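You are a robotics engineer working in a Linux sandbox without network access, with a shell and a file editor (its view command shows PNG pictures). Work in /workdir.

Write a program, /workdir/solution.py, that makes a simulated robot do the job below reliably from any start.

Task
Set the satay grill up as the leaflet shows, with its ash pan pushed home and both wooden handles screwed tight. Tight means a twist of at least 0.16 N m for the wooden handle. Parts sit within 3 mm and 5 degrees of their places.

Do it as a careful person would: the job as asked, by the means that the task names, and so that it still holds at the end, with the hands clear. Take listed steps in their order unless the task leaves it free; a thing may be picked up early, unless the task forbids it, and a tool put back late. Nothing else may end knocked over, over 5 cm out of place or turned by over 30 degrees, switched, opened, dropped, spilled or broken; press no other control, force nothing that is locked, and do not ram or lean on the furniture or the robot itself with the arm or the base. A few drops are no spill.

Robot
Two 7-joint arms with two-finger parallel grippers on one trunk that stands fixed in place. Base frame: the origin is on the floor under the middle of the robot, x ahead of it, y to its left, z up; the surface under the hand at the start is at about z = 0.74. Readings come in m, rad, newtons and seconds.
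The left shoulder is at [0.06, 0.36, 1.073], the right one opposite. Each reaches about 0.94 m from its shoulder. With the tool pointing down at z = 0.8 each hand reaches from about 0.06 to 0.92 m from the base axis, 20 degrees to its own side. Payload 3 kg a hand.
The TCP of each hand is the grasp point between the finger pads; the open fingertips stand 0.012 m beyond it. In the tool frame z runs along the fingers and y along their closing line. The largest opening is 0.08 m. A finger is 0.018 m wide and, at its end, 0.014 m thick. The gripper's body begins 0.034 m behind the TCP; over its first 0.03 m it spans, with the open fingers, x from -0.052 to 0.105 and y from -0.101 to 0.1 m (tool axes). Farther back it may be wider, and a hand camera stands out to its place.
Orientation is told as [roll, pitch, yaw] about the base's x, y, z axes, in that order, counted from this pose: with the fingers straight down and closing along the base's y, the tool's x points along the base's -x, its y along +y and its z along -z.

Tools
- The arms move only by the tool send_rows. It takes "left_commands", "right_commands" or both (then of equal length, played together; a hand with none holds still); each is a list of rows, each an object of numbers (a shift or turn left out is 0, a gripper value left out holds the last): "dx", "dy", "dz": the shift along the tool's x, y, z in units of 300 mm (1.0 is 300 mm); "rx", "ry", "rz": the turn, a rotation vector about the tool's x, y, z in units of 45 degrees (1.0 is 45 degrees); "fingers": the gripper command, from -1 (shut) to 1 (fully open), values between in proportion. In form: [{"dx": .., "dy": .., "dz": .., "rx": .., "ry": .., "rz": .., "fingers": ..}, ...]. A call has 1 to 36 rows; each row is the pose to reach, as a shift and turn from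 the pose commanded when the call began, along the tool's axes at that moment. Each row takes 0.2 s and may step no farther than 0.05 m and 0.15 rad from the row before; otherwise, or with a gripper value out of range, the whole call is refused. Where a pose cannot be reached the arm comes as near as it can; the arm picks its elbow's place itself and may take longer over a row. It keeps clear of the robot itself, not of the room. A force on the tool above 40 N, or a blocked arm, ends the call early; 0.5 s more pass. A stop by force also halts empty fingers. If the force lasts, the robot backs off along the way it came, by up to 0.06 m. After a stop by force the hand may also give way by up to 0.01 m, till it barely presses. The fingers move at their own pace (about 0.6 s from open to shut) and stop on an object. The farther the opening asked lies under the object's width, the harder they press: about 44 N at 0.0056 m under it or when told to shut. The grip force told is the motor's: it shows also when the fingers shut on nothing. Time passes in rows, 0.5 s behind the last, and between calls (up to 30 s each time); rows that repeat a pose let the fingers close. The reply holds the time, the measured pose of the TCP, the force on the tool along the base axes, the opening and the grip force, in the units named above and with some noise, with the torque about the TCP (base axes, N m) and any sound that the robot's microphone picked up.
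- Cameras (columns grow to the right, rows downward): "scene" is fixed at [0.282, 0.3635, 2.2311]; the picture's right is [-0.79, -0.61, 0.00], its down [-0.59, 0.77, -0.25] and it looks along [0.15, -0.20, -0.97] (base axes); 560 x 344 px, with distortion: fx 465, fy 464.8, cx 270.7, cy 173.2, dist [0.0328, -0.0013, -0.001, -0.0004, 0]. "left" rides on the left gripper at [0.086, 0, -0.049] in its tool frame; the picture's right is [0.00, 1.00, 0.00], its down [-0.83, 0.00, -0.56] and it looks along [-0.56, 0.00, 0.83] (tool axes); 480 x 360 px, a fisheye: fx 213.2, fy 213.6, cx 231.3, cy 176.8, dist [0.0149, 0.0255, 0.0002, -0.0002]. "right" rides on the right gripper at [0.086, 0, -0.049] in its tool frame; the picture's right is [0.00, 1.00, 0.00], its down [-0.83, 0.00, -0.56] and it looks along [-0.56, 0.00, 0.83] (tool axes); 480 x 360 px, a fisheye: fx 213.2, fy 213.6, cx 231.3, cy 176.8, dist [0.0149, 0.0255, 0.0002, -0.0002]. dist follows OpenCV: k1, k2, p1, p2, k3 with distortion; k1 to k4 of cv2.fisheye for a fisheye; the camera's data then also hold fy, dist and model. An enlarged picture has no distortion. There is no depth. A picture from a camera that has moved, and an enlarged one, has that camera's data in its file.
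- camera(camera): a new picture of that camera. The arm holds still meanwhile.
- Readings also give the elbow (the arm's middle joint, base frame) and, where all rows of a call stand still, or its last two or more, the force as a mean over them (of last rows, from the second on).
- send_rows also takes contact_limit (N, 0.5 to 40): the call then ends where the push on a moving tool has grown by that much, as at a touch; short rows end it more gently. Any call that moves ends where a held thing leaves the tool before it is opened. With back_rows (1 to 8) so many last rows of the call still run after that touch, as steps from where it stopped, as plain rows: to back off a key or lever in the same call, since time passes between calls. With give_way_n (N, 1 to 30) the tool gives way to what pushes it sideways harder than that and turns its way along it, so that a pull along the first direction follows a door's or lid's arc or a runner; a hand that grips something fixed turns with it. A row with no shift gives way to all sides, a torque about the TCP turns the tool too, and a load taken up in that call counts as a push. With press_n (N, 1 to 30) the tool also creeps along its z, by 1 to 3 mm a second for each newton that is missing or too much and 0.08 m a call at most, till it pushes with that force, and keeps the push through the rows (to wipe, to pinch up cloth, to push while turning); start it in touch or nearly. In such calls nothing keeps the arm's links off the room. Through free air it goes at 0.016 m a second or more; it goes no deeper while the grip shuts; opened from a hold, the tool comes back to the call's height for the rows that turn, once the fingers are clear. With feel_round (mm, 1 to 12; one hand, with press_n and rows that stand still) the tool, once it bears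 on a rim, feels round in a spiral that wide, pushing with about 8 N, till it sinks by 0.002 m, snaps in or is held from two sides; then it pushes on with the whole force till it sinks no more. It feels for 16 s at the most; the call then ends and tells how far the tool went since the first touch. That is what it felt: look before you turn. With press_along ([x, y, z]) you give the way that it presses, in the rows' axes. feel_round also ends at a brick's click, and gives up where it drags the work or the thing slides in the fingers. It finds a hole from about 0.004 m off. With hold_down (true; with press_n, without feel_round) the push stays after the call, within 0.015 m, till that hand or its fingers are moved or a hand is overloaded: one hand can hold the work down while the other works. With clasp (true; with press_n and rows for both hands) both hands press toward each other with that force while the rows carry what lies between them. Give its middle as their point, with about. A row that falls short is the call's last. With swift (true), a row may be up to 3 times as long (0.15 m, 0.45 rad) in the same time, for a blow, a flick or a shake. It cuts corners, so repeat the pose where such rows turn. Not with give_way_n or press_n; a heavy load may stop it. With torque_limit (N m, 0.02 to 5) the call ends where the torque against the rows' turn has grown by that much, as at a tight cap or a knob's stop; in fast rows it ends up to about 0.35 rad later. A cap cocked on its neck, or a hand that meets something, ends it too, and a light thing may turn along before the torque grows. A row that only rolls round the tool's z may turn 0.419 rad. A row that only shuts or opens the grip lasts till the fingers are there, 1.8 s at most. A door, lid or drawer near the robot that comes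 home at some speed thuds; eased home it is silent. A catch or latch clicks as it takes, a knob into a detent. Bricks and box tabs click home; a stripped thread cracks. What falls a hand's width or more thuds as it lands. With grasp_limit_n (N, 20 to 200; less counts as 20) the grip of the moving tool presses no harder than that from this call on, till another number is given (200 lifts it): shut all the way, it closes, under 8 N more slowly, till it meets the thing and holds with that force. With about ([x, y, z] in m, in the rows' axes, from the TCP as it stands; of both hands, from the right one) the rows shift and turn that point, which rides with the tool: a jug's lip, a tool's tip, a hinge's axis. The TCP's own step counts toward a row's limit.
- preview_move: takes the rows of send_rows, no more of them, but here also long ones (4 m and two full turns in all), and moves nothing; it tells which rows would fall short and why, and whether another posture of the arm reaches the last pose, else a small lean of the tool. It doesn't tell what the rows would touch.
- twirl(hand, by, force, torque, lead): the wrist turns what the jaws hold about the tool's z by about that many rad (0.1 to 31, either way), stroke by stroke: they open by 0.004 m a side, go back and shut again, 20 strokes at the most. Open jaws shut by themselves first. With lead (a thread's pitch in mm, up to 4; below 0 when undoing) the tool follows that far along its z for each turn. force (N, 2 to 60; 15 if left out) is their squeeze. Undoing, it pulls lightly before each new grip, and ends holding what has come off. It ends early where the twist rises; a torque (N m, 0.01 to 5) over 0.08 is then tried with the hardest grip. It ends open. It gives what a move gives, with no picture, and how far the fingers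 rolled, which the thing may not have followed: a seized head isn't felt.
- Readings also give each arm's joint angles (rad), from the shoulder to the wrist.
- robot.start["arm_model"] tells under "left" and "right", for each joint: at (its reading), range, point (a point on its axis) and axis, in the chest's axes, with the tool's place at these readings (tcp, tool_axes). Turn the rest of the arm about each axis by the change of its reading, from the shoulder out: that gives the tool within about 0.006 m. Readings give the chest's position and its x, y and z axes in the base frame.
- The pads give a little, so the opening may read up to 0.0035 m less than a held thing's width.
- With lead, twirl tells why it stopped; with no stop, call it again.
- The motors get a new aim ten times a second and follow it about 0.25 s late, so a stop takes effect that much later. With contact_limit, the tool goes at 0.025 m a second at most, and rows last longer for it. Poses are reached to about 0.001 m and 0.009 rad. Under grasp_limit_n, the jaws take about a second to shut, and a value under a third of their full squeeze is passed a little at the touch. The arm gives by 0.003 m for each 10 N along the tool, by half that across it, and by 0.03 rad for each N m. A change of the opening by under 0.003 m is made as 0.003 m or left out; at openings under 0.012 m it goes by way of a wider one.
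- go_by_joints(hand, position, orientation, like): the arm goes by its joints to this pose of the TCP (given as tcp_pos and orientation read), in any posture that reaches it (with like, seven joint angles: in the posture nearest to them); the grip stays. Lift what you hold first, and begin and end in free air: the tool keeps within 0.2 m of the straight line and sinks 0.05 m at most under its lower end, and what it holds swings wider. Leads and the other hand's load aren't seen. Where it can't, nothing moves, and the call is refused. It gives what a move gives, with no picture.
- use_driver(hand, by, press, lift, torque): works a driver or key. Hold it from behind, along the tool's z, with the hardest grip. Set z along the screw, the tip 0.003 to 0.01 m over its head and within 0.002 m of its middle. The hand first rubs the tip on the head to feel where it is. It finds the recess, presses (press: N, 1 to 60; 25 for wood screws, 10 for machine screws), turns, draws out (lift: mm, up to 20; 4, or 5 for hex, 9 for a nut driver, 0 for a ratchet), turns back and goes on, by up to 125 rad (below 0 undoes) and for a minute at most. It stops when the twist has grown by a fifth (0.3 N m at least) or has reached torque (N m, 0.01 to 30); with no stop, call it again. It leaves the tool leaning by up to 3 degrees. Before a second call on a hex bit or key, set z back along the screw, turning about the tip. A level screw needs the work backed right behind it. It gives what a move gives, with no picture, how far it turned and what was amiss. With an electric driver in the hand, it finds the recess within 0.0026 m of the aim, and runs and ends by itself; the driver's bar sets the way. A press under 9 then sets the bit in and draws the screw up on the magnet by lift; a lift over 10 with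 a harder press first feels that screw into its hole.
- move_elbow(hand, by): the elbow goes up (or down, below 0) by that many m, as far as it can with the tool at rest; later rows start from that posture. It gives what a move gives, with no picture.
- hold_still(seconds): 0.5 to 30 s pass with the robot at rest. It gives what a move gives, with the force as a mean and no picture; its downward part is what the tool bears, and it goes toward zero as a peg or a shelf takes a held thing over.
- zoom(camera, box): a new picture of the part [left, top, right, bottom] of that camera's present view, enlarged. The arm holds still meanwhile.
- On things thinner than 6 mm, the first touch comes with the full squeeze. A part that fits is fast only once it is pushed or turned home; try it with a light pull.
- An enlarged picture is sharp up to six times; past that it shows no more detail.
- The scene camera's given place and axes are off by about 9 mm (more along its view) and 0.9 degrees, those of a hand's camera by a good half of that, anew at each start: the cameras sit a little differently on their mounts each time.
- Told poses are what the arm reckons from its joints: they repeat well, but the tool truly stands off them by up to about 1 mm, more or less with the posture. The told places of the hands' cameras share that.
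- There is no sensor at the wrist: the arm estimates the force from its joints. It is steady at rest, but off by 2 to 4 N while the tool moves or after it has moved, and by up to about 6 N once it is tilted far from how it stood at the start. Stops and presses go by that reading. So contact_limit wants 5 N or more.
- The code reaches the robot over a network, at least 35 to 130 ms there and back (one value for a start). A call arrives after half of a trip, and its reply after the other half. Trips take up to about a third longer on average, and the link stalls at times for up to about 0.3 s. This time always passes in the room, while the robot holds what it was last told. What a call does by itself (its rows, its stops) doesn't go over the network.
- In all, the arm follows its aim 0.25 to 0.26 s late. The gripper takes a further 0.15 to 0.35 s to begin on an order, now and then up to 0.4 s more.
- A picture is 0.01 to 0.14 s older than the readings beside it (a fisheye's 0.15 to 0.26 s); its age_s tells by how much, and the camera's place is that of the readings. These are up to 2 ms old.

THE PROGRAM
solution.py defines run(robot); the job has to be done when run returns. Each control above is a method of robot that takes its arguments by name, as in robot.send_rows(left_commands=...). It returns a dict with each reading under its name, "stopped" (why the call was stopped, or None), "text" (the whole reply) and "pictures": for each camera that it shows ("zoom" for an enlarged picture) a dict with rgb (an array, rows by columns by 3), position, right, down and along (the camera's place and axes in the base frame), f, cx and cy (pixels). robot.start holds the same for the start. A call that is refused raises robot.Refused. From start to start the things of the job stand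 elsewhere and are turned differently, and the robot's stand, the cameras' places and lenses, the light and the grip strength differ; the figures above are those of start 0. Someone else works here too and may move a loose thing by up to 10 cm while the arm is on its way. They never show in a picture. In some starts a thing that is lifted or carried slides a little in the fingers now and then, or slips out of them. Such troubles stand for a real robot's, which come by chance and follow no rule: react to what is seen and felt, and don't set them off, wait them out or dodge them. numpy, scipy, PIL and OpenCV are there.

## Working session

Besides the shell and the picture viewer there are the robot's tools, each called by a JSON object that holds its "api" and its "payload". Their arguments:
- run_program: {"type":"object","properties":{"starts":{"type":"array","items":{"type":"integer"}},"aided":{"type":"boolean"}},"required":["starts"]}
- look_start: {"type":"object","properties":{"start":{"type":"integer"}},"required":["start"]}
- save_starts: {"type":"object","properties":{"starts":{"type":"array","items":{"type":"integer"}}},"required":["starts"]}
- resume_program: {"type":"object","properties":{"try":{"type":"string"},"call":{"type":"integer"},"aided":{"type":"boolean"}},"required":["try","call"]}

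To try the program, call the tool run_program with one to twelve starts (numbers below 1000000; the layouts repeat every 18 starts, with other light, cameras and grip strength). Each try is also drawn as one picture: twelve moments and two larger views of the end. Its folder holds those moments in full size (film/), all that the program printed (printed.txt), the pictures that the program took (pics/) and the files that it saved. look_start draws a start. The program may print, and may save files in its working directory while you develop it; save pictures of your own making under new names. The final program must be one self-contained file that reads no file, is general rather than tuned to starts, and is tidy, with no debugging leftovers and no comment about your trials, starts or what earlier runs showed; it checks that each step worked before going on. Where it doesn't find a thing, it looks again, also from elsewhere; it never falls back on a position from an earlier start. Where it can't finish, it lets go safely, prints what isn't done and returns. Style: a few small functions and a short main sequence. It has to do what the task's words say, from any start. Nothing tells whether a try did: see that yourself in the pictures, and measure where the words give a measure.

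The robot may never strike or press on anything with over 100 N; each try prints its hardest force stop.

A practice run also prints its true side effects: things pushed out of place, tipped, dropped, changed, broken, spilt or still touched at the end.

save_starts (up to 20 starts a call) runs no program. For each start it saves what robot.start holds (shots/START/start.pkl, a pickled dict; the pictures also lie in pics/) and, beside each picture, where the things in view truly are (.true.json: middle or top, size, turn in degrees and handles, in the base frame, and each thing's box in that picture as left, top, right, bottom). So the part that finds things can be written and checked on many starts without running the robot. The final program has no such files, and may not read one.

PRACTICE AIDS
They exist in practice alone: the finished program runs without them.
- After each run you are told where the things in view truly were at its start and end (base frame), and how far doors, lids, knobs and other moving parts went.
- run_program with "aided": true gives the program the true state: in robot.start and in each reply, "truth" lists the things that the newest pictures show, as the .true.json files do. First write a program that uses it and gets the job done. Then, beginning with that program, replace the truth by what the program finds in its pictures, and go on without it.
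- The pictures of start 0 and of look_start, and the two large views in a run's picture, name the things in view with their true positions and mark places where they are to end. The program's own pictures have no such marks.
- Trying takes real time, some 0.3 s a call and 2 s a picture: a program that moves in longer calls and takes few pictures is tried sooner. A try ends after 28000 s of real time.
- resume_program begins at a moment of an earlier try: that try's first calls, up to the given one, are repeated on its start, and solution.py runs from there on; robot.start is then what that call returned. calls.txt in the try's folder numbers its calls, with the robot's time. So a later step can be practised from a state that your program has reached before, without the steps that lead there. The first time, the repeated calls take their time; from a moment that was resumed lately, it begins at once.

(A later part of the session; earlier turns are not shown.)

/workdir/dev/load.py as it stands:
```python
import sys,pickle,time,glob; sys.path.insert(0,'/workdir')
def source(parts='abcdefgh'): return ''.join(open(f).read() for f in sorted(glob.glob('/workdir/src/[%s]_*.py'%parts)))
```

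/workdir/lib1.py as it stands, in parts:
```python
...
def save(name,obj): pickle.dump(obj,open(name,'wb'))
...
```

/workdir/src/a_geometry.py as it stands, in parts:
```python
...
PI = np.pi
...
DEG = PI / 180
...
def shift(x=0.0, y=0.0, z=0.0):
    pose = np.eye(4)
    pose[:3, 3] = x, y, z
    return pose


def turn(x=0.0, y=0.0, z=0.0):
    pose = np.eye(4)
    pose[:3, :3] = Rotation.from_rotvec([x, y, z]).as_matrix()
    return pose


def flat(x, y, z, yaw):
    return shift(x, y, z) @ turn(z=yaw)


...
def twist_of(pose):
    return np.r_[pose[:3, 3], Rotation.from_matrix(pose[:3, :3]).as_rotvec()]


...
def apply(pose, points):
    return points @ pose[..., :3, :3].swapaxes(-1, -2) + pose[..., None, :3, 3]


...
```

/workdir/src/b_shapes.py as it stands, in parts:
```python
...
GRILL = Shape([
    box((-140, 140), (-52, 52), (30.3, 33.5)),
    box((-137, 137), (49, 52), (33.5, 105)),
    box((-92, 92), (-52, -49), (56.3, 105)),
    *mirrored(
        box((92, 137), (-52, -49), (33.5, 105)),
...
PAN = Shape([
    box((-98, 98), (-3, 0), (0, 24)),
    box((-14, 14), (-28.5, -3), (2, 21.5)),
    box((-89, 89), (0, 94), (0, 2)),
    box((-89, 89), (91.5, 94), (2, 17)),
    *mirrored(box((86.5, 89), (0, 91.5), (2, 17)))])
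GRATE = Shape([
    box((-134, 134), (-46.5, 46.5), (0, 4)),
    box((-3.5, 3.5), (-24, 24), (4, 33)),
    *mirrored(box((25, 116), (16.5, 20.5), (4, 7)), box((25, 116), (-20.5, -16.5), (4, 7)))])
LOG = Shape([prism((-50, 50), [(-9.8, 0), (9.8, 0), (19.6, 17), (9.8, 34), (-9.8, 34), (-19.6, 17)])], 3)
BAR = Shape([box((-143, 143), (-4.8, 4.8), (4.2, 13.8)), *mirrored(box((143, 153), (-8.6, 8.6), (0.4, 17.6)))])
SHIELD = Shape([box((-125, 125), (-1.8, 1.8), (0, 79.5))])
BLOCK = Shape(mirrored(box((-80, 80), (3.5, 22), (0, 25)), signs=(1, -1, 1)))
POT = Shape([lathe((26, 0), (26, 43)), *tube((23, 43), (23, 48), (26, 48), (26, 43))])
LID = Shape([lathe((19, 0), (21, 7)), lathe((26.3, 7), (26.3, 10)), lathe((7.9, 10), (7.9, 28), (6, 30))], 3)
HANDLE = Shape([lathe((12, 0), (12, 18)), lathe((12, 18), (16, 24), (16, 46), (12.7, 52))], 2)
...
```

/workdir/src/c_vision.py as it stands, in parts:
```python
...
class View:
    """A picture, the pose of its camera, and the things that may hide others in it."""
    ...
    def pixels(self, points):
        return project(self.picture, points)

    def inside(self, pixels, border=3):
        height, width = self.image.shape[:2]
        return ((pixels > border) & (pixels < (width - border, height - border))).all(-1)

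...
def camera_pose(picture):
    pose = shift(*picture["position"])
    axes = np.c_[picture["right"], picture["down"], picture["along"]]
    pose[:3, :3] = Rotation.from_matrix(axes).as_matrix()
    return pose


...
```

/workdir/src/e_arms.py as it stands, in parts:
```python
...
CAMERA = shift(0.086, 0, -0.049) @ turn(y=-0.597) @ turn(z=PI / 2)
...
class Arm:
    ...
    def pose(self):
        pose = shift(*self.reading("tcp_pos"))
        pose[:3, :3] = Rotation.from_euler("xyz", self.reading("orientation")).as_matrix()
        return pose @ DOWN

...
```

{"api": "run_program", "payload": {"starts": [27,28,29,30,31,32,33,34,35], "aided": true}}

```text
start 27: the program ran to its end; ended at 59 s after 31 calls; force stops 0; side effects: none; picture: runs/013_start27/film.png
truly, at the start (base frame, m): satay grill middle [0.633, 0.063, 0.798], turned -98.0 degrees; ash pan middle [0.405, 0.027, 0.752], turned -92.0 degrees; fire grate middle [0.532, 0.369, 0.757], turned 3.0 degrees; charcoal log middle [0.398, 0.21, 0.757], turned -80.0 degrees; skewer bar middle [0.538, -0.212, 0.749], turned -1.0 degrees; charcoal log middle [0.475, 0.235, 0.757], turned -94.0 degrees; skewer bar middle [0.541, -0.418, 0.749], turned 174.0 degrees; wind shield middle [0.464, 0.48, 0.788], turned -11.0 degrees; basting pot middle [0.389, -0.132, 0.764], turned -141.0 degrees; basting pot lid middle [0.48, -0.271, 0.755], turned 108.0 degrees; wooden handle middle [0.679, -0.262, 0.756], turned -48.0 degrees; wooden handle middle [0.578, -0.33, 0.756], turned 44.0 degrees
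truly, at the end (base frame, m): satay grill middle [0.633, 0.063, 0.798], turned -98.0 degrees; ash pan middle [0.405, 0.027, 0.752], turned -92.0 degrees; fire grate middle [0.532, 0.369, 0.757], turned 3.0 degrees; charcoal log middle [0.398, 0.21, 0.757], turned -80.0 degrees; skewer bar middle [0.538, -0.212, 0.749], turned -1.0 degrees; charcoal log middle [0.475, 0.235, 0.757], turned -94.0 degrees; skewer bar middle [0.541, -0.418, 0.749], turned 174.0 degrees; wind shield middle [0.464, 0.48, 0.788], turned -11.0 degrees; basting pot middle [0.389, -0.132, 0.764], turned -141.0 degrees; basting pot lid middle [0.48, -0.271, 0.755], turned 108.0 degrees; wooden handle middle [0.679, -0.262, 0.756], turned -48.0 degrees; wooden handle middle [0.578, -0.33, 0.756], turned 44.0 degrees; slotted block middle [0.464, 0.48, 0.753], turned -101.0 degrees

start 28: the program ran to its end; ended at 58 s after 31 calls; force stops 0; side effects: none; picture: runs/013_start28/film.png
truly, at the start (base frame, m): satay grill middle [0.849, 0.037, 0.798], turned 84.0 degrees; ash pan middle [0.622, 0.063, 0.752], turned -86.0 degrees; fire grate middle [0.723, 0.363, 0.757], turned 0.0 degrees; charcoal log middle [0.574, 0.238, 0.757], turned -82.0 degrees; skewer bar middle [0.762, -0.218, 0.749], turned 3.0 degrees; charcoal log middle [0.658, 0.243, 0.757], turned -105.0 degrees; skewer bar middle [0.735, -0.275, 0.749], turned 0.0 degrees; wind shield middle [0.729, 0.475, 0.788], turned 4.0 degrees; basting pot middle [0.592, -0.148, 0.764], turned 104.0 degrees; basting pot lid middle [0.605, -0.37, 0.755], turned -40.0 degrees; wooden handle middle [0.83, -0.388, 0.756], turned -122.0 degrees; wooden handle middle [0.696, -0.337, 0.756], turned 97.0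 degrees
truly, at the end (base frame, m): satay grill middle [0.849, 0.037, 0.798], turned 84.0 degrees; ash pan middle [0.622, 0.063, 0.752], turned -86.0 degrees; fire grate middle [0.723, 0.363, 0.757], turned 0.0 degrees; charcoal log middle [0.574, 0.238, 0.757], turned -82.0 degrees; skewer bar middle [0.762, -0.218, 0.749], turned 3.0 degrees; charcoal log middle [0.658, 0.243, 0.757], turned -105.0 degrees; skewer bar middle [0.735, -0.275, 0.749], turned 0.0 degrees; wind shield middle [0.729, 0.475, 0.788], turned 4.0 degrees; basting pot middle [0.592, -0.148, 0.764], turned 104.0 degrees; basting pot lid middle [0.605, -0.37, 0.755], turned -40.0 degrees; wooden handle middle [0.83, -0.388, 0.756], turned -122.0 degrees; wooden handle middle [0.696, -0.337, 0.756], turned 97.0 degrees

start 29: the program ran to its end; ended at 57 s after 31 calls; force stops 0; side effects: none; picture: runs/013_start29/film.png
truly, at the start (base frame, m): satay grill middle [0.788, 0.105, 0.798], turned 85.0 degrees; ash pan middle [0.603, 0.117, 0.752], turned -90.0 degrees; fire grate middle [0.704, 0.415, 0.757], turned -3.0 degrees; charcoal log middle [0.511, 0.325, 0.757], turned -86.0 degrees; skewer bar middle [0.664, -0.19, 0.749], turned 0.0 degrees; charcoal log middle [0.586, 0.285, 0.757], turned -94.0 degrees; skewer bar middle [0.685, -0.225, 0.749], turned 0.0 degrees; wind shield middle [0.684, 0.528, 0.788], turned -11.0 degrees; basting pot middle [0.604, -0.108, 0.764], turned 41.0 degrees; basting pot lid middle [0.628, -0.299, 0.755], turned 21.0 degrees; wooden handle middle [0.865, -0.158, 0.756], turned 150.0 degrees; wooden handle middle [0.777, -0.315, 0.756], turned -26.0 degrees
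truly, at the end (base frame, m): satay grill middle [0.788, 0.105, 0.798], turned 85.0 degrees; ash pan middle [0.603, 0.117, 0.752], turned -90.0 degrees; fire grate middle [0.704, 0.415, 0.757], turned -3.0 degrees; charcoal log middle [0.511, 0.325, 0.757], turned -86.0 degrees; skewer bar middle [0.664, -0.19, 0.749], turned 0.0 degrees; charcoal log middle [0.586, 0.285, 0.757], turned -94.0 degrees; skewer bar middle [0.685, -0.225, 0.749], turned 0.0 degrees; wind shield middle [0.684, 0.528, 0.788], turned -11.0 degrees; basting pot middle [0.604, -0.108, 0.764], turned 41.0 degrees; basting pot lid middle [0.628, -0.299, 0.755], turned 21.0 degrees; wooden handle middle [0.865, -0.158, 0.756], turned 150.0 degrees; wooden handle middle [0.777, -0.315, 0.756], turned -26.0 degrees; slotted block middle [0.684, 0.528, 0.753], turned -101.0 degrees

start 30: the program ran to its end; ended at 58 s after 31 calls; force stops 0; side effects: none; picture: runs/013_start30/film.png
truly, at the start (base frame, m): satay grill middle [0.676, 0.174, 0.798], turned -91.0 degrees; ash pan middle [0.478, 0.159, 0.752], turned -83.0 degrees; fire grate middle [0.601, 0.468, 0.757], turned -1.0 degrees; charcoal log middle [0.429, 0.36, 0.757], turned 21.0 degrees; skewer bar middle [0.743, -0.095, 0.749], turned 3.0 degrees; charcoal log middle [0.526, 0.347, 0.757], turned -88.0 degrees; skewer bar middle [0.561, -0.166, 0.749], turned -1.0 degrees; wind shield middle [0.527, 0.583, 0.788], turned -20.0 degrees; basting pot middle [0.47, -0.035, 0.764], turned -68.0 degrees; basting pot lid middle [0.595, -0.26, 0.755], turned 175.0 degrees; wooden handle middle [0.674, -0.23, 0.756], turned 106.0 degrees; wooden handle middle [0.497, -0.311, 0.756], turned -33.0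 degrees
truly, at the end (base frame, m): satay grill middle [0.676, 0.174, 0.798], turned -91.0 degrees; ash pan middle [0.478, 0.159, 0.752], turned -83.0 degrees; fire grate middle [0.601, 0.468, 0.757], turned -1.0 degrees; charcoal log middle [0.429, 0.36, 0.757], turned 21.0 degrees; skewer bar middle [0.743, -0.095, 0.749], turned 3.0 degrees; charcoal log middle [0.526, 0.347, 0.757], turned -88.0 degrees; skewer bar middle [0.561, -0.166, 0.749], turned -1.0 degrees; wind shield middle [0.527, 0.583, 0.788], turned -20.0 degrees; basting pot middle [0.47, -0.035, 0.764], turned -68.0 degrees; basting pot lid middle [0.595, -0.26, 0.755], turned 175.0 degrees; wooden handle middle [0.674, -0.23, 0.756], turned 106.0 degrees; wooden handle middle [0.497, -0.311, 0.756], turned -33.0 degrees; slotted block middle [0.527, 0.583, 0.753], turned -110.0 degrees

start 31: the program ran to its end; ended at 58 s after 31 calls; force stops 0; side effects: none; picture: runs/013_start31/film.png
truly, at the start (base frame, m): satay grill middle [0.71, 0.113, 0.798], turned -96.0 degrees; ash pan middle [0.523, 0.103, 0.752], turned -89.0 degrees; fire grate middle [0.636, 0.423, 0.757], turned -2.0 degrees; charcoal log middle [0.486, 0.304, 0.757], turned -64.0 degrees; skewer bar middle [0.618, -0.173, 0.749], turned 6.0 degrees; charcoal log middle [0.57, 0.29, 0.757], turned -93.0 degrees; skewer bar middle [0.686, -0.235, 0.749], turned 180.0 degrees; wind shield middle [0.639, 0.548, 0.788], turned -24.0 degrees; basting pot middle [0.511, -0.078, 0.764], turned -116.0 degrees; basting pot lid middle [0.576, -0.311, 0.755], turned -82.0 degrees; wooden handle middle [0.763, -0.366, 0.756], turned 66.0 degrees; wooden handle middle [0.484, -0.299, 0.756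], turned -44.0 degrees; grill leaflet middle [0.964, 0.203, 0.873], turned -95.0 degrees; slotted block middle [0.639, 0.548, 0.753], turned -114.0 degrees
truly, at the end (base frame, m): satay grill middle [0.71, 0.113, 0.798], turned -96.0 degrees; ash pan middle [0.523, 0.103, 0.752], turned -89.0 degrees; fire grate middle [0.636, 0.423, 0.757], turned -2.0 degrees; charcoal log middle [0.486, 0.304, 0.757], turned -64.0 degrees; skewer bar middle [0.618, -0.173, 0.749], turned 6.0 degrees; charcoal log middle [0.57, 0.29, 0.757], turned -93.0 degrees; skewer bar middle [0.686, -0.235, 0.749], turned 180.0 degrees; wind shield middle [0.639, 0.548, 0.788], turned -24.0 degrees; basting pot middle [0.511, -0.078, 0.764], turned -116.0 degrees; basting pot lid middle [0.576, -0.311, 0.755], turned -82.0 degrees; wooden handle middle [0.763, -0.366, 0.756], turned 66.0 degrees; wooden handle middle [0.484, -0.299, 0.756], turned -44.0 degrees; slotted block middle [0.639, 0.548, 0.753], turned -114.0 degrees

start 32: the program ran to its end; ended at 61 s after 31 calls; force stops 0; side effects: none; picture: runs/013_start32/film.png
truly, at the start (base frame, m): satay grill middle [0.678, 0.027, 0.798], turned -92.0 degrees; ash pan middle [0.482, -0.016, 0.752], turned -104.0 degrees; fire grate middle [0.596, 0.32, 0.757], turned 0.0 degrees; charcoal log middle [0.419, 0.185, 0.757], turned -89.0 degrees; skewer bar middle [0.579, -0.271, 0.749], turned 4.0 degrees; charcoal log middle [0.413, 0.359, 0.757], turned 82.0 degrees; skewer bar middle [0.596, -0.341, 0.749], turned 3.0 degrees; wind shield middle [0.68, 0.453, 0.788], turned -4.0 degrees; basting pot middle [0.498, -0.205, 0.764], turned 0.0 degrees; basting pot lid middle [0.536, -0.406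, 0.755], turned -103.0 degrees; wooden handle middle [0.437, -0.432, 0.756], turned 147.0 degrees; wooden handle middle [0.675, -0.482, 0.756], turned -128.0 degrees
truly, at the end (base frame, m): satay grill middle [0.678, 0.027, 0.798], turned -92.0 degrees; ash pan middle [0.482, -0.016, 0.752], turned -104.0 degrees; fire grate middle [0.596, 0.32, 0.757], turned 0.0 degrees; charcoal log middle [0.419, 0.185, 0.757], turned -89.0 degrees; skewer bar middle [0.579, -0.271, 0.749], turned 4.0 degrees; charcoal log middle [0.413, 0.359, 0.757], turned 82.0 degrees; skewer bar middle [0.596, -0.341, 0.749], turned 3.0 degrees; wind shield middle [0.68, 0.453, 0.788], turned -4.0 degrees; basting pot middle [0.498, -0.205, 0.764], turned 0.0 degrees; basting pot lid middle [0.536, -0.406, 0.755], turned -103.0 degrees; wooden handle middle [0.437, -0.432, 0.756], turned 147.0 degrees; wooden handle middle [0.675, -0.482, 0.756], turned -128.0 degrees; slotted block middle [0.68, 0.453, 0.753], turned -94.0 degrees

start 33: the program ran to its end; ended at 61 s after 31 calls; force stops 0; side effects: none; picture: runs/013_start33/film.png
truly, at the start (base frame, m): satay grill middle [0.714, 0.1, 0.798], turned -88.0 degrees; ash pan middle [0.521, 0.095, 0.752], turned -86.0 degrees; fire grate middle [0.598, 0.409, 0.757], turned 1.0 degrees; charcoal log middle [0.481, 0.277, 0.757], turned -85.0 degrees; skewer bar middle [0.595, -0.189, 0.749], turned 3.0 degrees; charcoal log middle [0.559, 0.28, 0.757], turned -103.0 degrees; skewer bar middle [0.739, -0.372, 0.749], turned -106.0 degrees; wind shield middle [0.714, 0.548, 0.788], turned -13.0 degrees; basting pot middle [0.465, -0.121, 0.764], turned 8.0 degrees; basting pot lid middle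 [0.564, -0.385, 0.755], turned -179.0 degrees; wooden handle middle [0.602, -0.288, 0.756], turned 147.0 degrees; wooden handle middle [0.441, -0.336, 0.756], turned -136.0 degrees
truly, at the end (base frame, m): satay grill middle [0.714, 0.1, 0.798], turned -88.0 degrees; ash pan middle [0.521, 0.095, 0.752], turned -86.0 degrees; fire grate middle [0.598, 0.409, 0.757], turned 1.0 degrees; charcoal log middle [0.481, 0.277, 0.757], turned -85.0 degrees; skewer bar middle [0.595, -0.189, 0.749], turned 3.0 degrees; charcoal log middle [0.559, 0.28, 0.757], turned -103.0 degrees; skewer bar middle [0.739, -0.372, 0.749], turned -106.0 degrees; wind shield middle [0.714, 0.548, 0.788], turned -13.0 degrees; basting pot middle [0.465, -0.121, 0.764], turned 8.0 degrees; basting pot lid middle [0.564, -0.385, 0.755], turned -179.0 degrees; wooden handle middle [0.602, -0.288, 0.756], turned 147.0 degrees; wooden handle middle [0.441, -0.336, 0.756], turned -136.0 degrees

start 34: the program ran to its end; ended at 59 s after 31 calls; force stops 0; side effects: none; picture: runs/013_start34/film.png
truly, at the start (base frame, m): satay grill middle [0.636, 0.05, 0.798], turned -90.0 degrees; ash pan middle [0.471, 0.027, 0.752], turned -84.0 degrees; fire grate middle [0.566, 0.367, 0.757], turned 2.0 degrees; charcoal log middle [0.43, 0.233, 0.757], turned -102.0 degrees; skewer bar middle [0.586, -0.235, 0.749], turned 0.0 degrees; charcoal log middle [0.52, 0.242, 0.757], turned -84.0 degrees; skewer bar middle [0.585, -0.275, 0.749], turned 0.0 degrees; wind shield middle [0.65, 0.494, 0.788], turned 11.0 degrees; basting pot middle [0.632, -0.418, 0.764], turned 104.0 degrees; basting pot lid middle [0.503, -0.35, 0.755], turned -127.0 degrees; wooden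 handle middle [0.584, -0.341, 0.756], turned -88.0 degrees; wooden handle middle [0.771, -0.054, 0.756], turned 8.0 degrees; grill leaflet middle [0.945, -0.002, 0.873], turned -87.0 degrees; slotted block middle [0.65, 0.494, 0.753], turned -79.0 degrees
truly, at the end (base frame, m): satay grill middle [0.636, 0.05, 0.798], turned -90.0 degrees; ash pan middle [0.471, 0.027, 0.752], turned -84.0 degrees; fire grate middle [0.566, 0.367, 0.757], turned 2.0 degrees; charcoal log middle [0.43, 0.233, 0.757], turned -102.0 degrees; skewer bar middle [0.586, -0.235, 0.749], turned 0.0 degrees; charcoal log middle [0.52, 0.242, 0.757], turned -84.0 degrees; skewer bar middle [0.585, -0.275, 0.749], turned 0.0 degrees; wind shield middle [0.65, 0.494, 0.788], turned 11.0 degrees; basting pot middle [0.632, -0.418, 0.764], turned 104.0 degrees; basting pot lid middle [0.503, -0.35, 0.755], turned -127.0 degrees; wooden handle middle [0.584, -0.341, 0.756], turned -88.0 degrees; wooden handle middle [0.771, -0.054, 0.756], turned 8.0 degrees; slotted block middle [0.65, 0.494, 0.753], turned -79.0 degrees

start 35: the program ran to its end; ended at 58 s after 31 calls; force stops 0; side effects: none; picture: runs/013_start35/film.png
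truly, at the start (base frame, m): satay grill middle [0.586, 0.2, 0.798], turned -90.0 degrees; ash pan middle [0.419, 0.165, 0.752], turned -89.0 degrees; fire grate middle [0.509, 0.521, 0.757], turned 2.0 degrees; charcoal log middle [0.408, 0.369, 0.757], turned 87.0 degrees; skewer bar middle [0.558, -0.074, 0.749], turned -5.0 degrees; charcoal log middle [0.471, 0.401, 0.757], turned -88.0 degrees; skewer bar middle [0.363, -0.271, 0.749], turned 88.0 degrees; wind shield middle [0.48, 0.641, 0.788], turned -9.0 degrees; basting pot middle [0.711, -0.161, 0.764], turned 126.0 degrees; basting pot lid middle [0.575, -0.315, 0.755], turned -94.0 degrees; wooden handle middle [0.519, -0.16, 0.756], turned -42.0 degrees; wooden handle middle [0.715, 0.172, 0.756], turned 25.0 degrees; satay tray middle [0.87, -0.25, 0.751], turned -93.0 degrees; grill leaflet middle [0.893, 0.208, 0.873], turned -87.0 degrees
truly, at the end (base frame, m): satay grill middle [0.586, 0.2, 0.798], turned -90.0 degrees; ash pan middle [0.419, 0.165, 0.752], turned -89.0 degrees; fire grate middle [0.509, 0.521, 0.757], turned 2.0 degrees; charcoal log middle [0.408, 0.369, 0.757], turned 87.0 degrees; skewer bar middle [0.558, -0.074, 0.749], turned -5.0 degrees; charcoal log middle [0.471, 0.401, 0.757], turned -88.0 degrees; skewer bar middle [0.363, -0.271, 0.749], turned 88.0 degrees; wind shield middle [0.48, 0.641, 0.788], turned -9.0 degrees; basting pot middle [0.711, -0.161, 0.764], turned 126.0 degrees; basting pot lid middle [0.575, -0.315, 0.755], turned -94.0 degrees; wooden handle middle [0.519, -0.16, 0.756], turned -42.0 degrees; wooden handle middle [0.715, 0.172, 0.756], turned 25.0 degrees; slotted block middle [0.48, 0.641, 0.753], turned -99.0 degrees
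```

```bash
cd /workdir && cat >> dev/load.py <<'E'
def survey(s): return pickle.load(open(f'/workdir/runs/012_start{s}/survey.pkl' if s<9 else f'/workdir/runs/013_start{s+18}/survey.pkl','rb'))
from PIL import Image
def sheet(ims,name,cols=3,rot=True):
    import numpy as np
    ims=[i[::-1,::-1] if rot else i for i in ims]
    h=max(i.shape[0] for i in ims); w=max(i.shape[1] for i in ims)
    ims=[np.pad(i,((0,h-i.shape[0]),(0,w-i.shape[1]),(0,0))) for i in ims]
    while len(ims)%cols: ims.append(np.zeros_like(ims[0]))
    Image.fromarray(np.vstack([np.hstack(ims[i:i+cols]) for i in range(0,len(ims),cols)])).save(name)
E
python3 - <<'E'
exec(open('/workdir/dev/load.py').read())
import numpy as np
L=[[v for v in survey(s) if v['tag']=='leaflet'][0]['pic']['rgb'] for s in range(18)]
print(L[0].shape)
sheet([l[:,:] for l in L],'pics/a.png',cols=5)
sheet([v['pic']['rgb'] for v in survey(12) if v['tag'] not in('leaflet','again')],'pics/b.png',cols=3)
E
```

```text
(480, 480, 3)
```

View /workdir/pics/a.png

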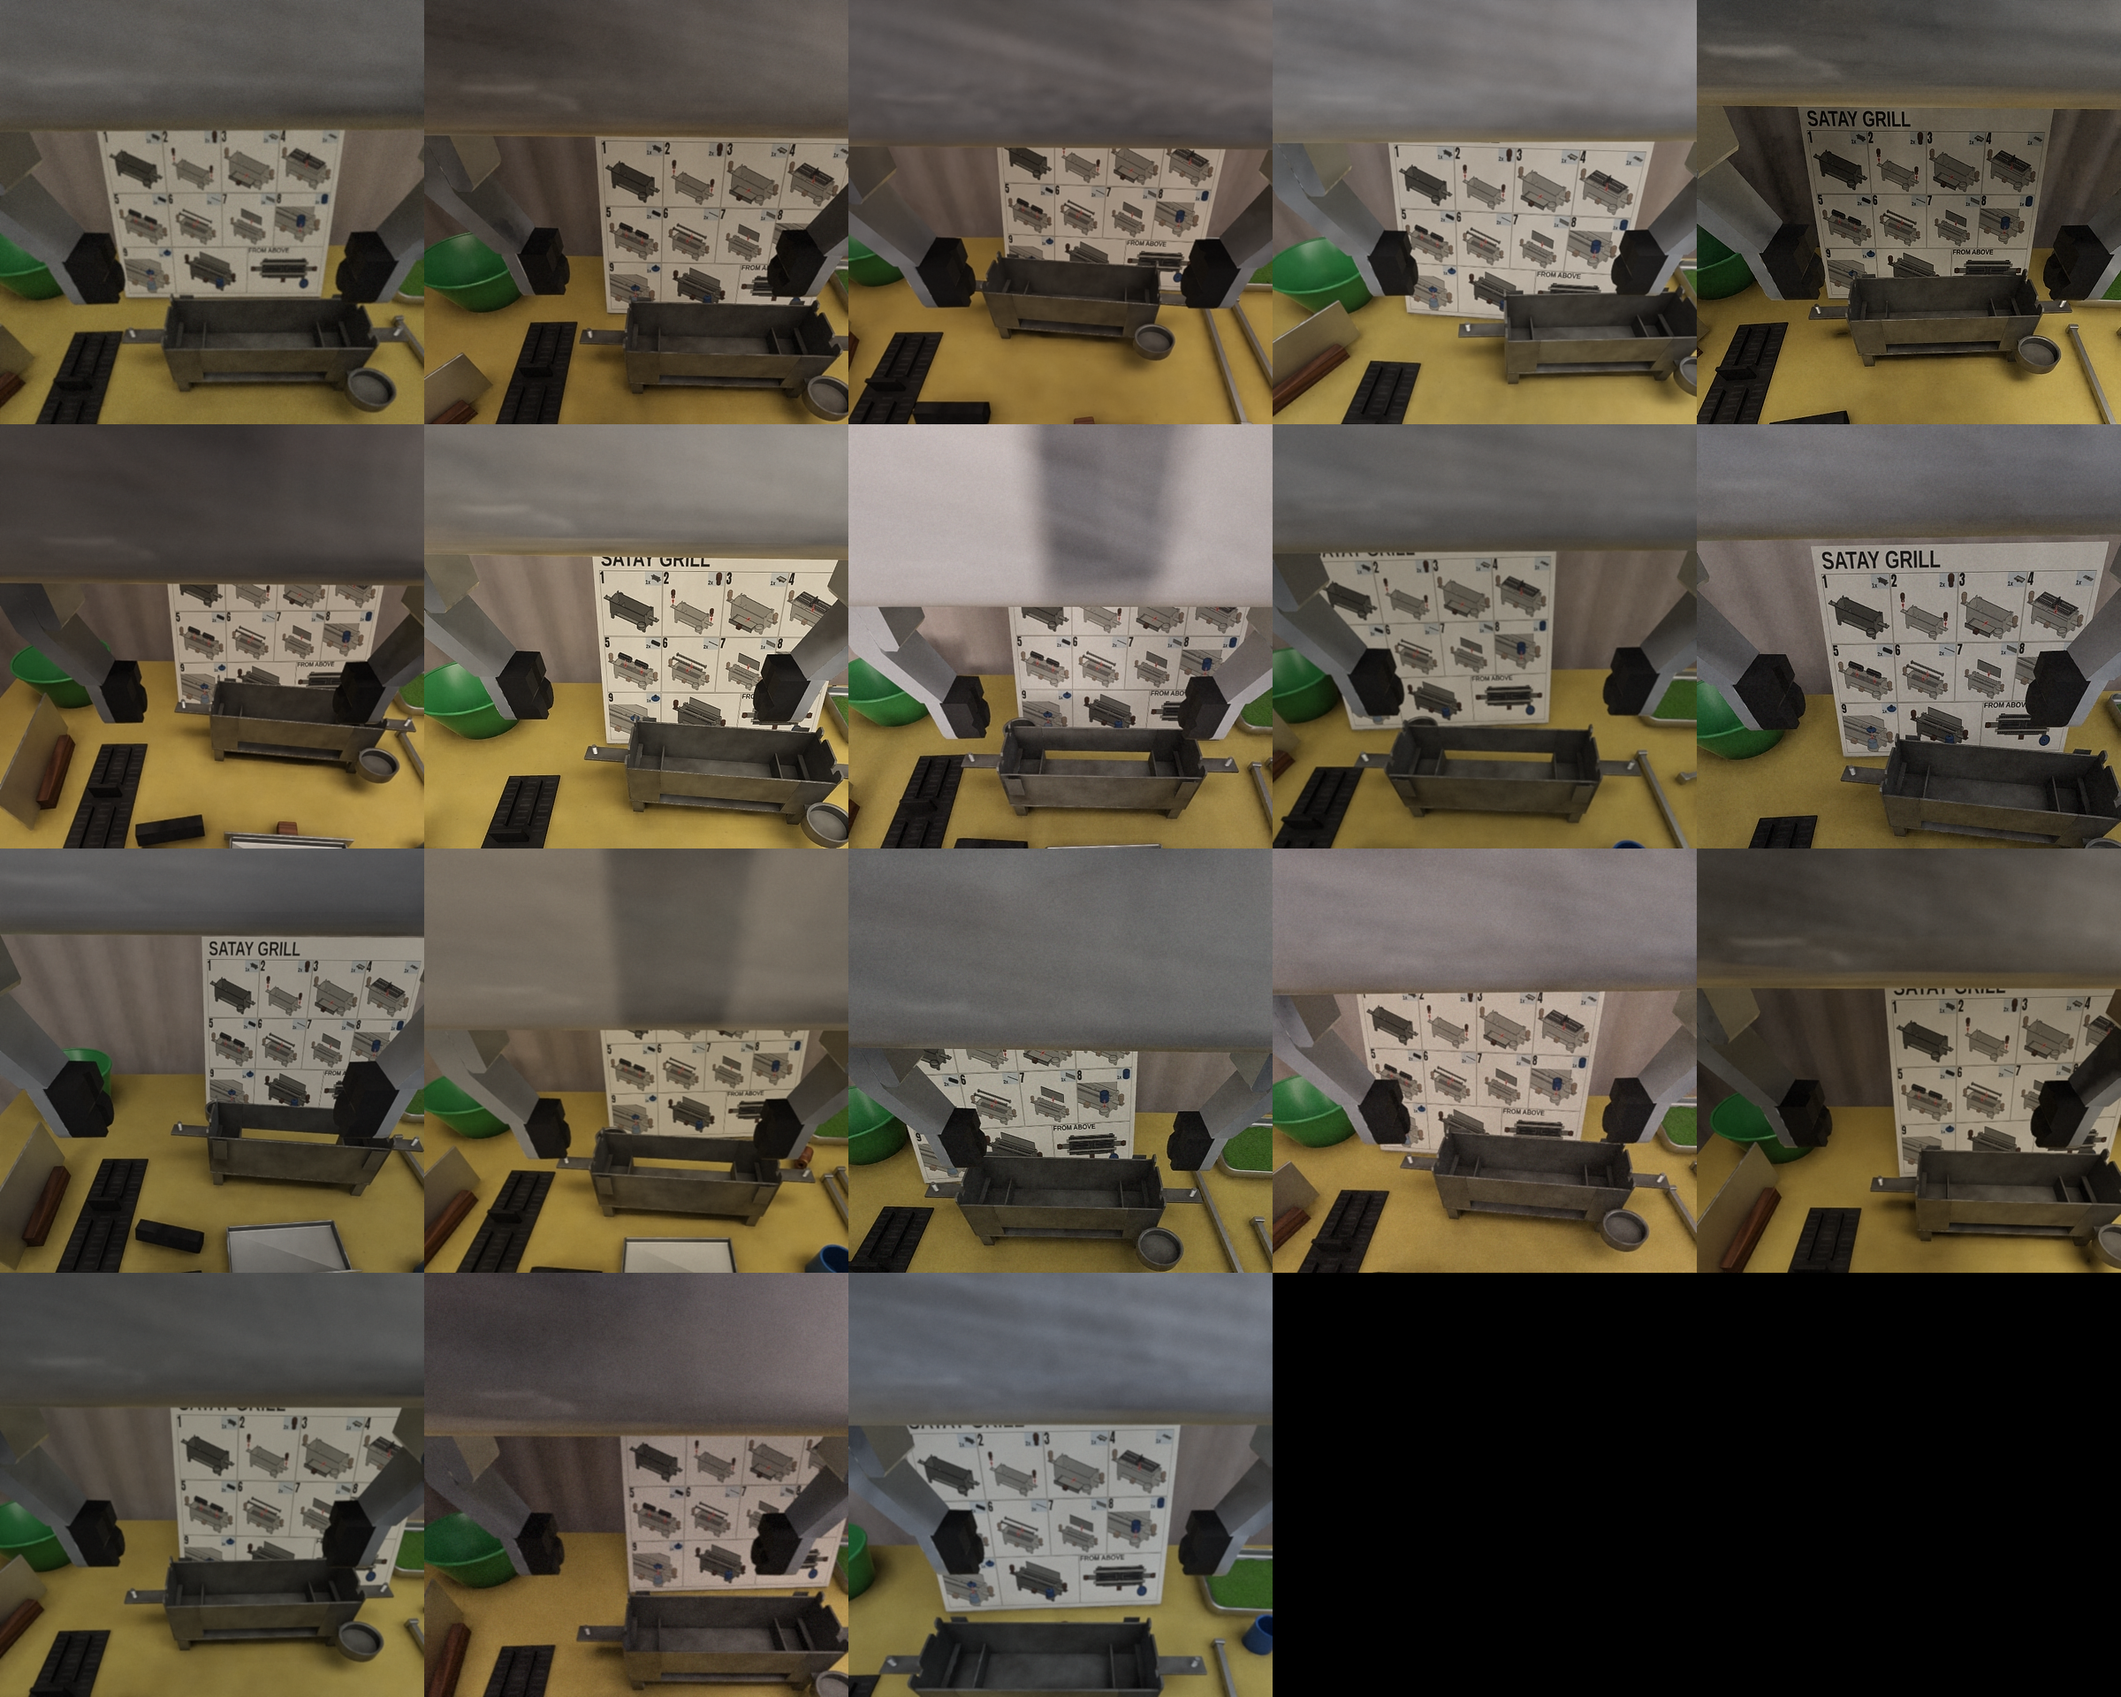

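View /workdir/pics/b.png

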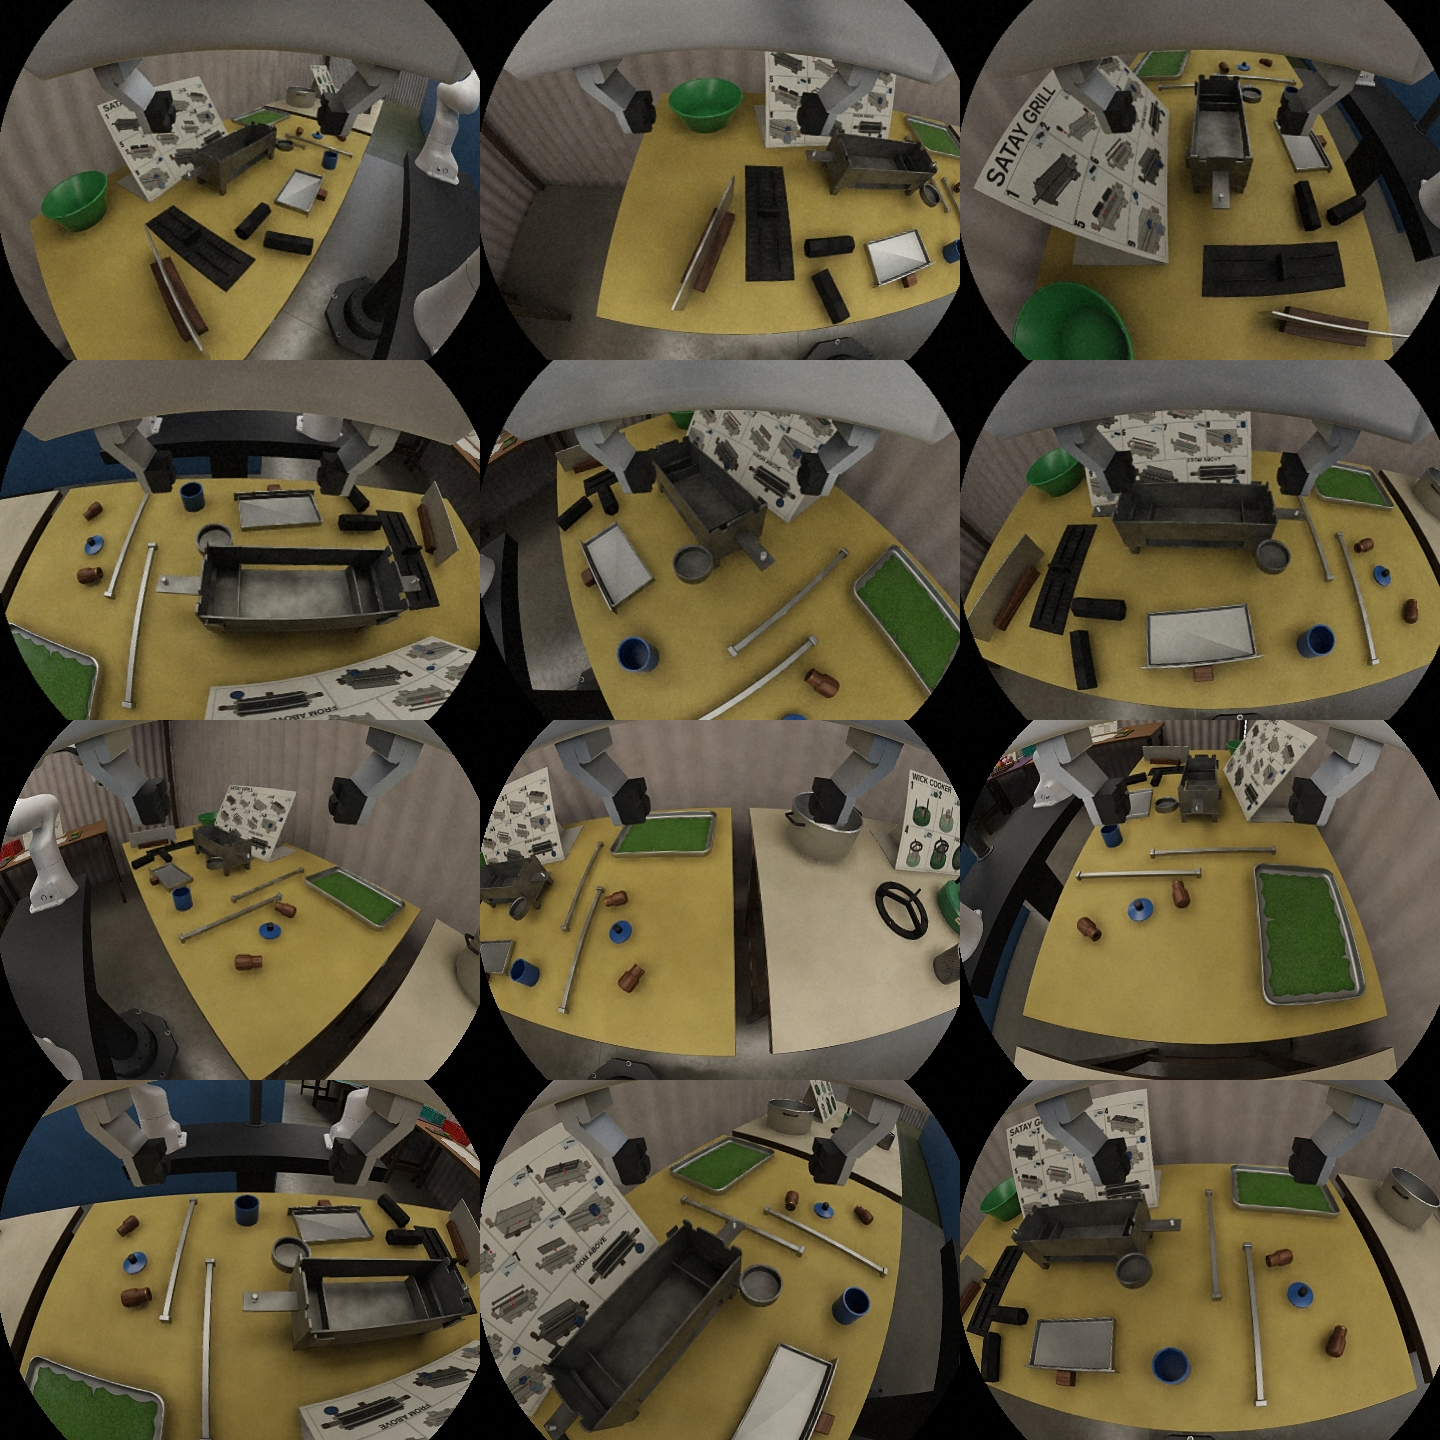

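```bash
cd /workdir && cat >> dev/load.py <<'E'
def true_pose(t):
    n=t['name'].split()[-1]; P=flat(*t['centre'][:2],t['foot_top_z'][0],t['yaw']*DEG)
    if n=='grill': return n,GRILL,P@shift(y=0.0295)
    if n=='pan': return n,PAN,P@shift(y=-0.033)
    if n=='handle': return n,HANDLE,(flat(*t['centre'],t['yaw']*DEG)@turn(y=-PI/2) if t['tilt']>45 else flat(*t['centre'],0))@shift(z=-0.0265)
    if n=='block': return n,BLOCK,P@turn(z=PI/2)
    S=dict(grate=GRATE,log=LOG,bar=BAR,shield=SHIELD,pot=POT,lid=LID).get(n)
    return n,S,P
def all_truth(D):
    T={}
    for v in D:
        for t in v.get('truth') or []: T[(t['name'],tuple(t['centre']))]=t
    return [x for x in map(true_pose,T.values()) if x[1]]
E
cat > dev/t_col.py <<'E'
exec(open('/workdir/dev/load.py').read()); exec(source('abce'))
from collections import defaultdict
F=defaultdict(list); tabs=[]
for s in range(18):
    D=[v for v in survey(s) if v['tag']!='leaflet']; T=all_truth(D)
    if s==0:
        a,b=D[-2],D[-1]; print('repeat',(twist_of(inv(a['tool'])@b['tool'])*1000).round(2),(twist_of(inv(camera_pose(a['pic']))@camera_pose(b['pic']))*1000).round(2))
        for v in D: print((twist_of(inv(v['tool']@CAMERA)@camera_pose(v['pic']))*1000).round(1))
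    for v in D:
        if v['tag']=='park': continue
        V=View(v['pic']); img=np.log(cv2.GaussianBlur(v['pic']['rgb'].astype(np.float32),(0,0),0.8)+8)
        lab=np.zeros(img.shape[:2],np.int32); Ci=inv(V.pose)
        g=[t for t in T if t[0]=='grill'][0][2]
        q=np.array([[g[0,3]+x,g[1,3]+y,0.74] for x in np.arange(-.27,.15,.004) for y in np.arange(-.6,.6,.004)]); px=V.pixels(apply(Ci,q)); px=px[V.inside(px)].astype(int); lab[px[:,1],px[:,0]]=99
        for k,(n,S,P) in sorted(enumerate(T),key=lambda e:-norm(e[1][2][:3,3]-V.pose[:3,3])):
            for so in S.solids: cv2.fillConvexPoly(lab,cv2.convexHull(V.pixels(apply(Ci@P,so)).astype(np.int32)),k+1)
        lab[:, :][np.hypot(*(np.mgrid[:360,:480]-np.array([v['pic']['cy'],v['pic']['cx']])[:,None,None]))>215]=0; lab[215:]=0
        t=np.median(img[lab==99],0); tabs.append(np.r_[t[0]-t[1],t[2]-t[1],t[1]]); rel=img-t
        f=np.stack([rel[...,0]-rel[...,1],rel[...,2]-rel[...,1],rel[...,1]],-1)
        F['table'].append(f[(lab==99)&(cv2.dilate(((lab>0)&(lab<99)).astype(np.uint8),np.ones((7,7)))==0)][::20])
        for k,(n,S,P) in enumerate(T): F[n].append(f[cv2.erode((lab==k+1).astype(np.uint8),np.ones((3,3) if n in('bar','block') else (5,5)))>0][::2])
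print('table abs',np.percentile(tabs,[0,50,100],axis=0).round(2))
im=np.zeros((800,1400,3),np.uint8)
cols=dict(table=(255,255,0),grill=(128,128,128),pan=(255,255,255),bar=(255,0,255),grate=(0,160,0),log=(0,255,0),handle=(255,0,0),block=(255,128,0),pot=(0,0,255),lid=(0,200,255),shield=(0,128,128))
for n in F:
    X=np.vstack(F[n]); print(n,len(X),np.percentile(X,[3,25,50,75,97],axis=0).T.round(2).tolist())
    for x in X[np.random.default_rng(0).choice(len(X),2500)]:
        cv2.circle(im,(int(100+x[1]*350),int(450-x[0]*350)),1,cols[n],-1); cv2.circle(im,(int(800+x[1]*350),int(200-x[2]*220)),1,cols[n],-1)
Image.fromarray(im).save('pics/a.png')
E
python3 dev/t_col.py
```

```text
repeat [-0.   0.4  0.2  0.   2.   0. ] [ 0.2   0.08  0.06  0.08 -0.41  0.42]
[ 0.1 -0.1 -0.1  0.3 -0.9  0.9]
[-0.1  0.  -0.3  0.2 -0.5  1.6]
[-0.1 -0.1  0.  -0.2  0.1  0.9]
[-0.6 -0.2 -0.4 -0.9 -0.8  0.2]
[-0.   0.1  0.5 -0.6 -0.1  1. ]
[ 0.1 -0.2  0.3  1.   0.7  1.3]
[ 0.2 -0.7 -0.7 -1.2 -0.7  1.6]
[-0.8 -0.5 -0.3  1.   0.6 -0.1]
[ 0.7 -0.3 -0.4 -0.5 -1.1  1.5]
[ 0.8  0.6  0.4 -0.2 -2.9  1. ]
[-0.8  0.1  0.3  0.6 -1.2  1.4]
[ 0.1 -0.5  0.   1.9 -0.5  1.5]
[-0.1 -0.5  0.  -0.  -0.9  1.9]
table abs [[ 0.09 -0.71  4.62]
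 [ 0.16 -0.61  4.89]
 [ 0.23 -0.46  5.18]]
table 87778 [[-0.04, -0.01, 0.0, 0.01, 0.03], [-0.08, -0.03, -0.0, 0.02, 0.09], [-0.44, -0.07, 0.01, 0.09, 0.21]]
grill 671763 [[-0.13, -0.09, -0.08, -0.05, 0.01], [0.1, 0.38, 0.46, 0.48, 0.53], [-1.85, -1.12, -0.77, -0.51, 0.03]]
pan 283185 [[-0.15, -0.12, -0.11, -0.1, 0.1], [0.11, 0.5, 0.53, 0.55, 0.58], [-0.68, -0.09, 0.14, 0.31, 0.52]]
grate 189989 [[-0.13, -0.1, -0.08, -0.06, 0.01], [0.06, 0.47, 0.51, 0.54, 0.58], [-1.99, -1.5, -1.34, -1.19, -0.44]]
log 75840 [[-0.14, -0.1, -0.07, -0.04, 0.04], [0.03, 0.42, 0.51, 0.55, 0.59], [-2.06, -1.71, -1.46, -1.28, -0.47]]
bar 88380 [[-0.12, -0.09, -0.03, 0.01, 0.04], [-0.05, 0.03, 0.26, 0.45, 0.54], [-0.59, -0.36, -0.2, 0.04, 0.37]]
shield 48056 [[-0.08, -0.02, 0.01, 0.05, 0.27], [-0.02, 0.17, 0.24, 0.32, 0.47], [-1.22, -0.78, -0.6, -0.45, 0.02]]
pot 43211 [[-0.8, -0.57, -0.38, -0.22, -0.02], [0.17, 0.69, 0.9, 1.1, 1.23], [-2.17, -1.52, -1.1, -0.73, -0.07]]
lid 15967 [[-0.73, -0.56, -0.38, -0.23, -0.05], [0.25, 0.74, 0.88, 1.0, 1.1], [-1.59, -0.64, -0.44, -0.2, 0.12]]
handle 25356 [[0.02, 0.19, 0.25, 0.29, 0.35], [-0.13, 0.06, 0.17, 0.25, 0.35], [-1.47, -1.03, -0.75, -0.55, -0.1]]
block 22554 [[-0.05, 0.08, 0.14, 0.23, 0.33], [-0.1, 0.06, 0.28, 0.37, 0.46], [-1.57, -1.23, -0.93, -0.7, -0.06]]
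```

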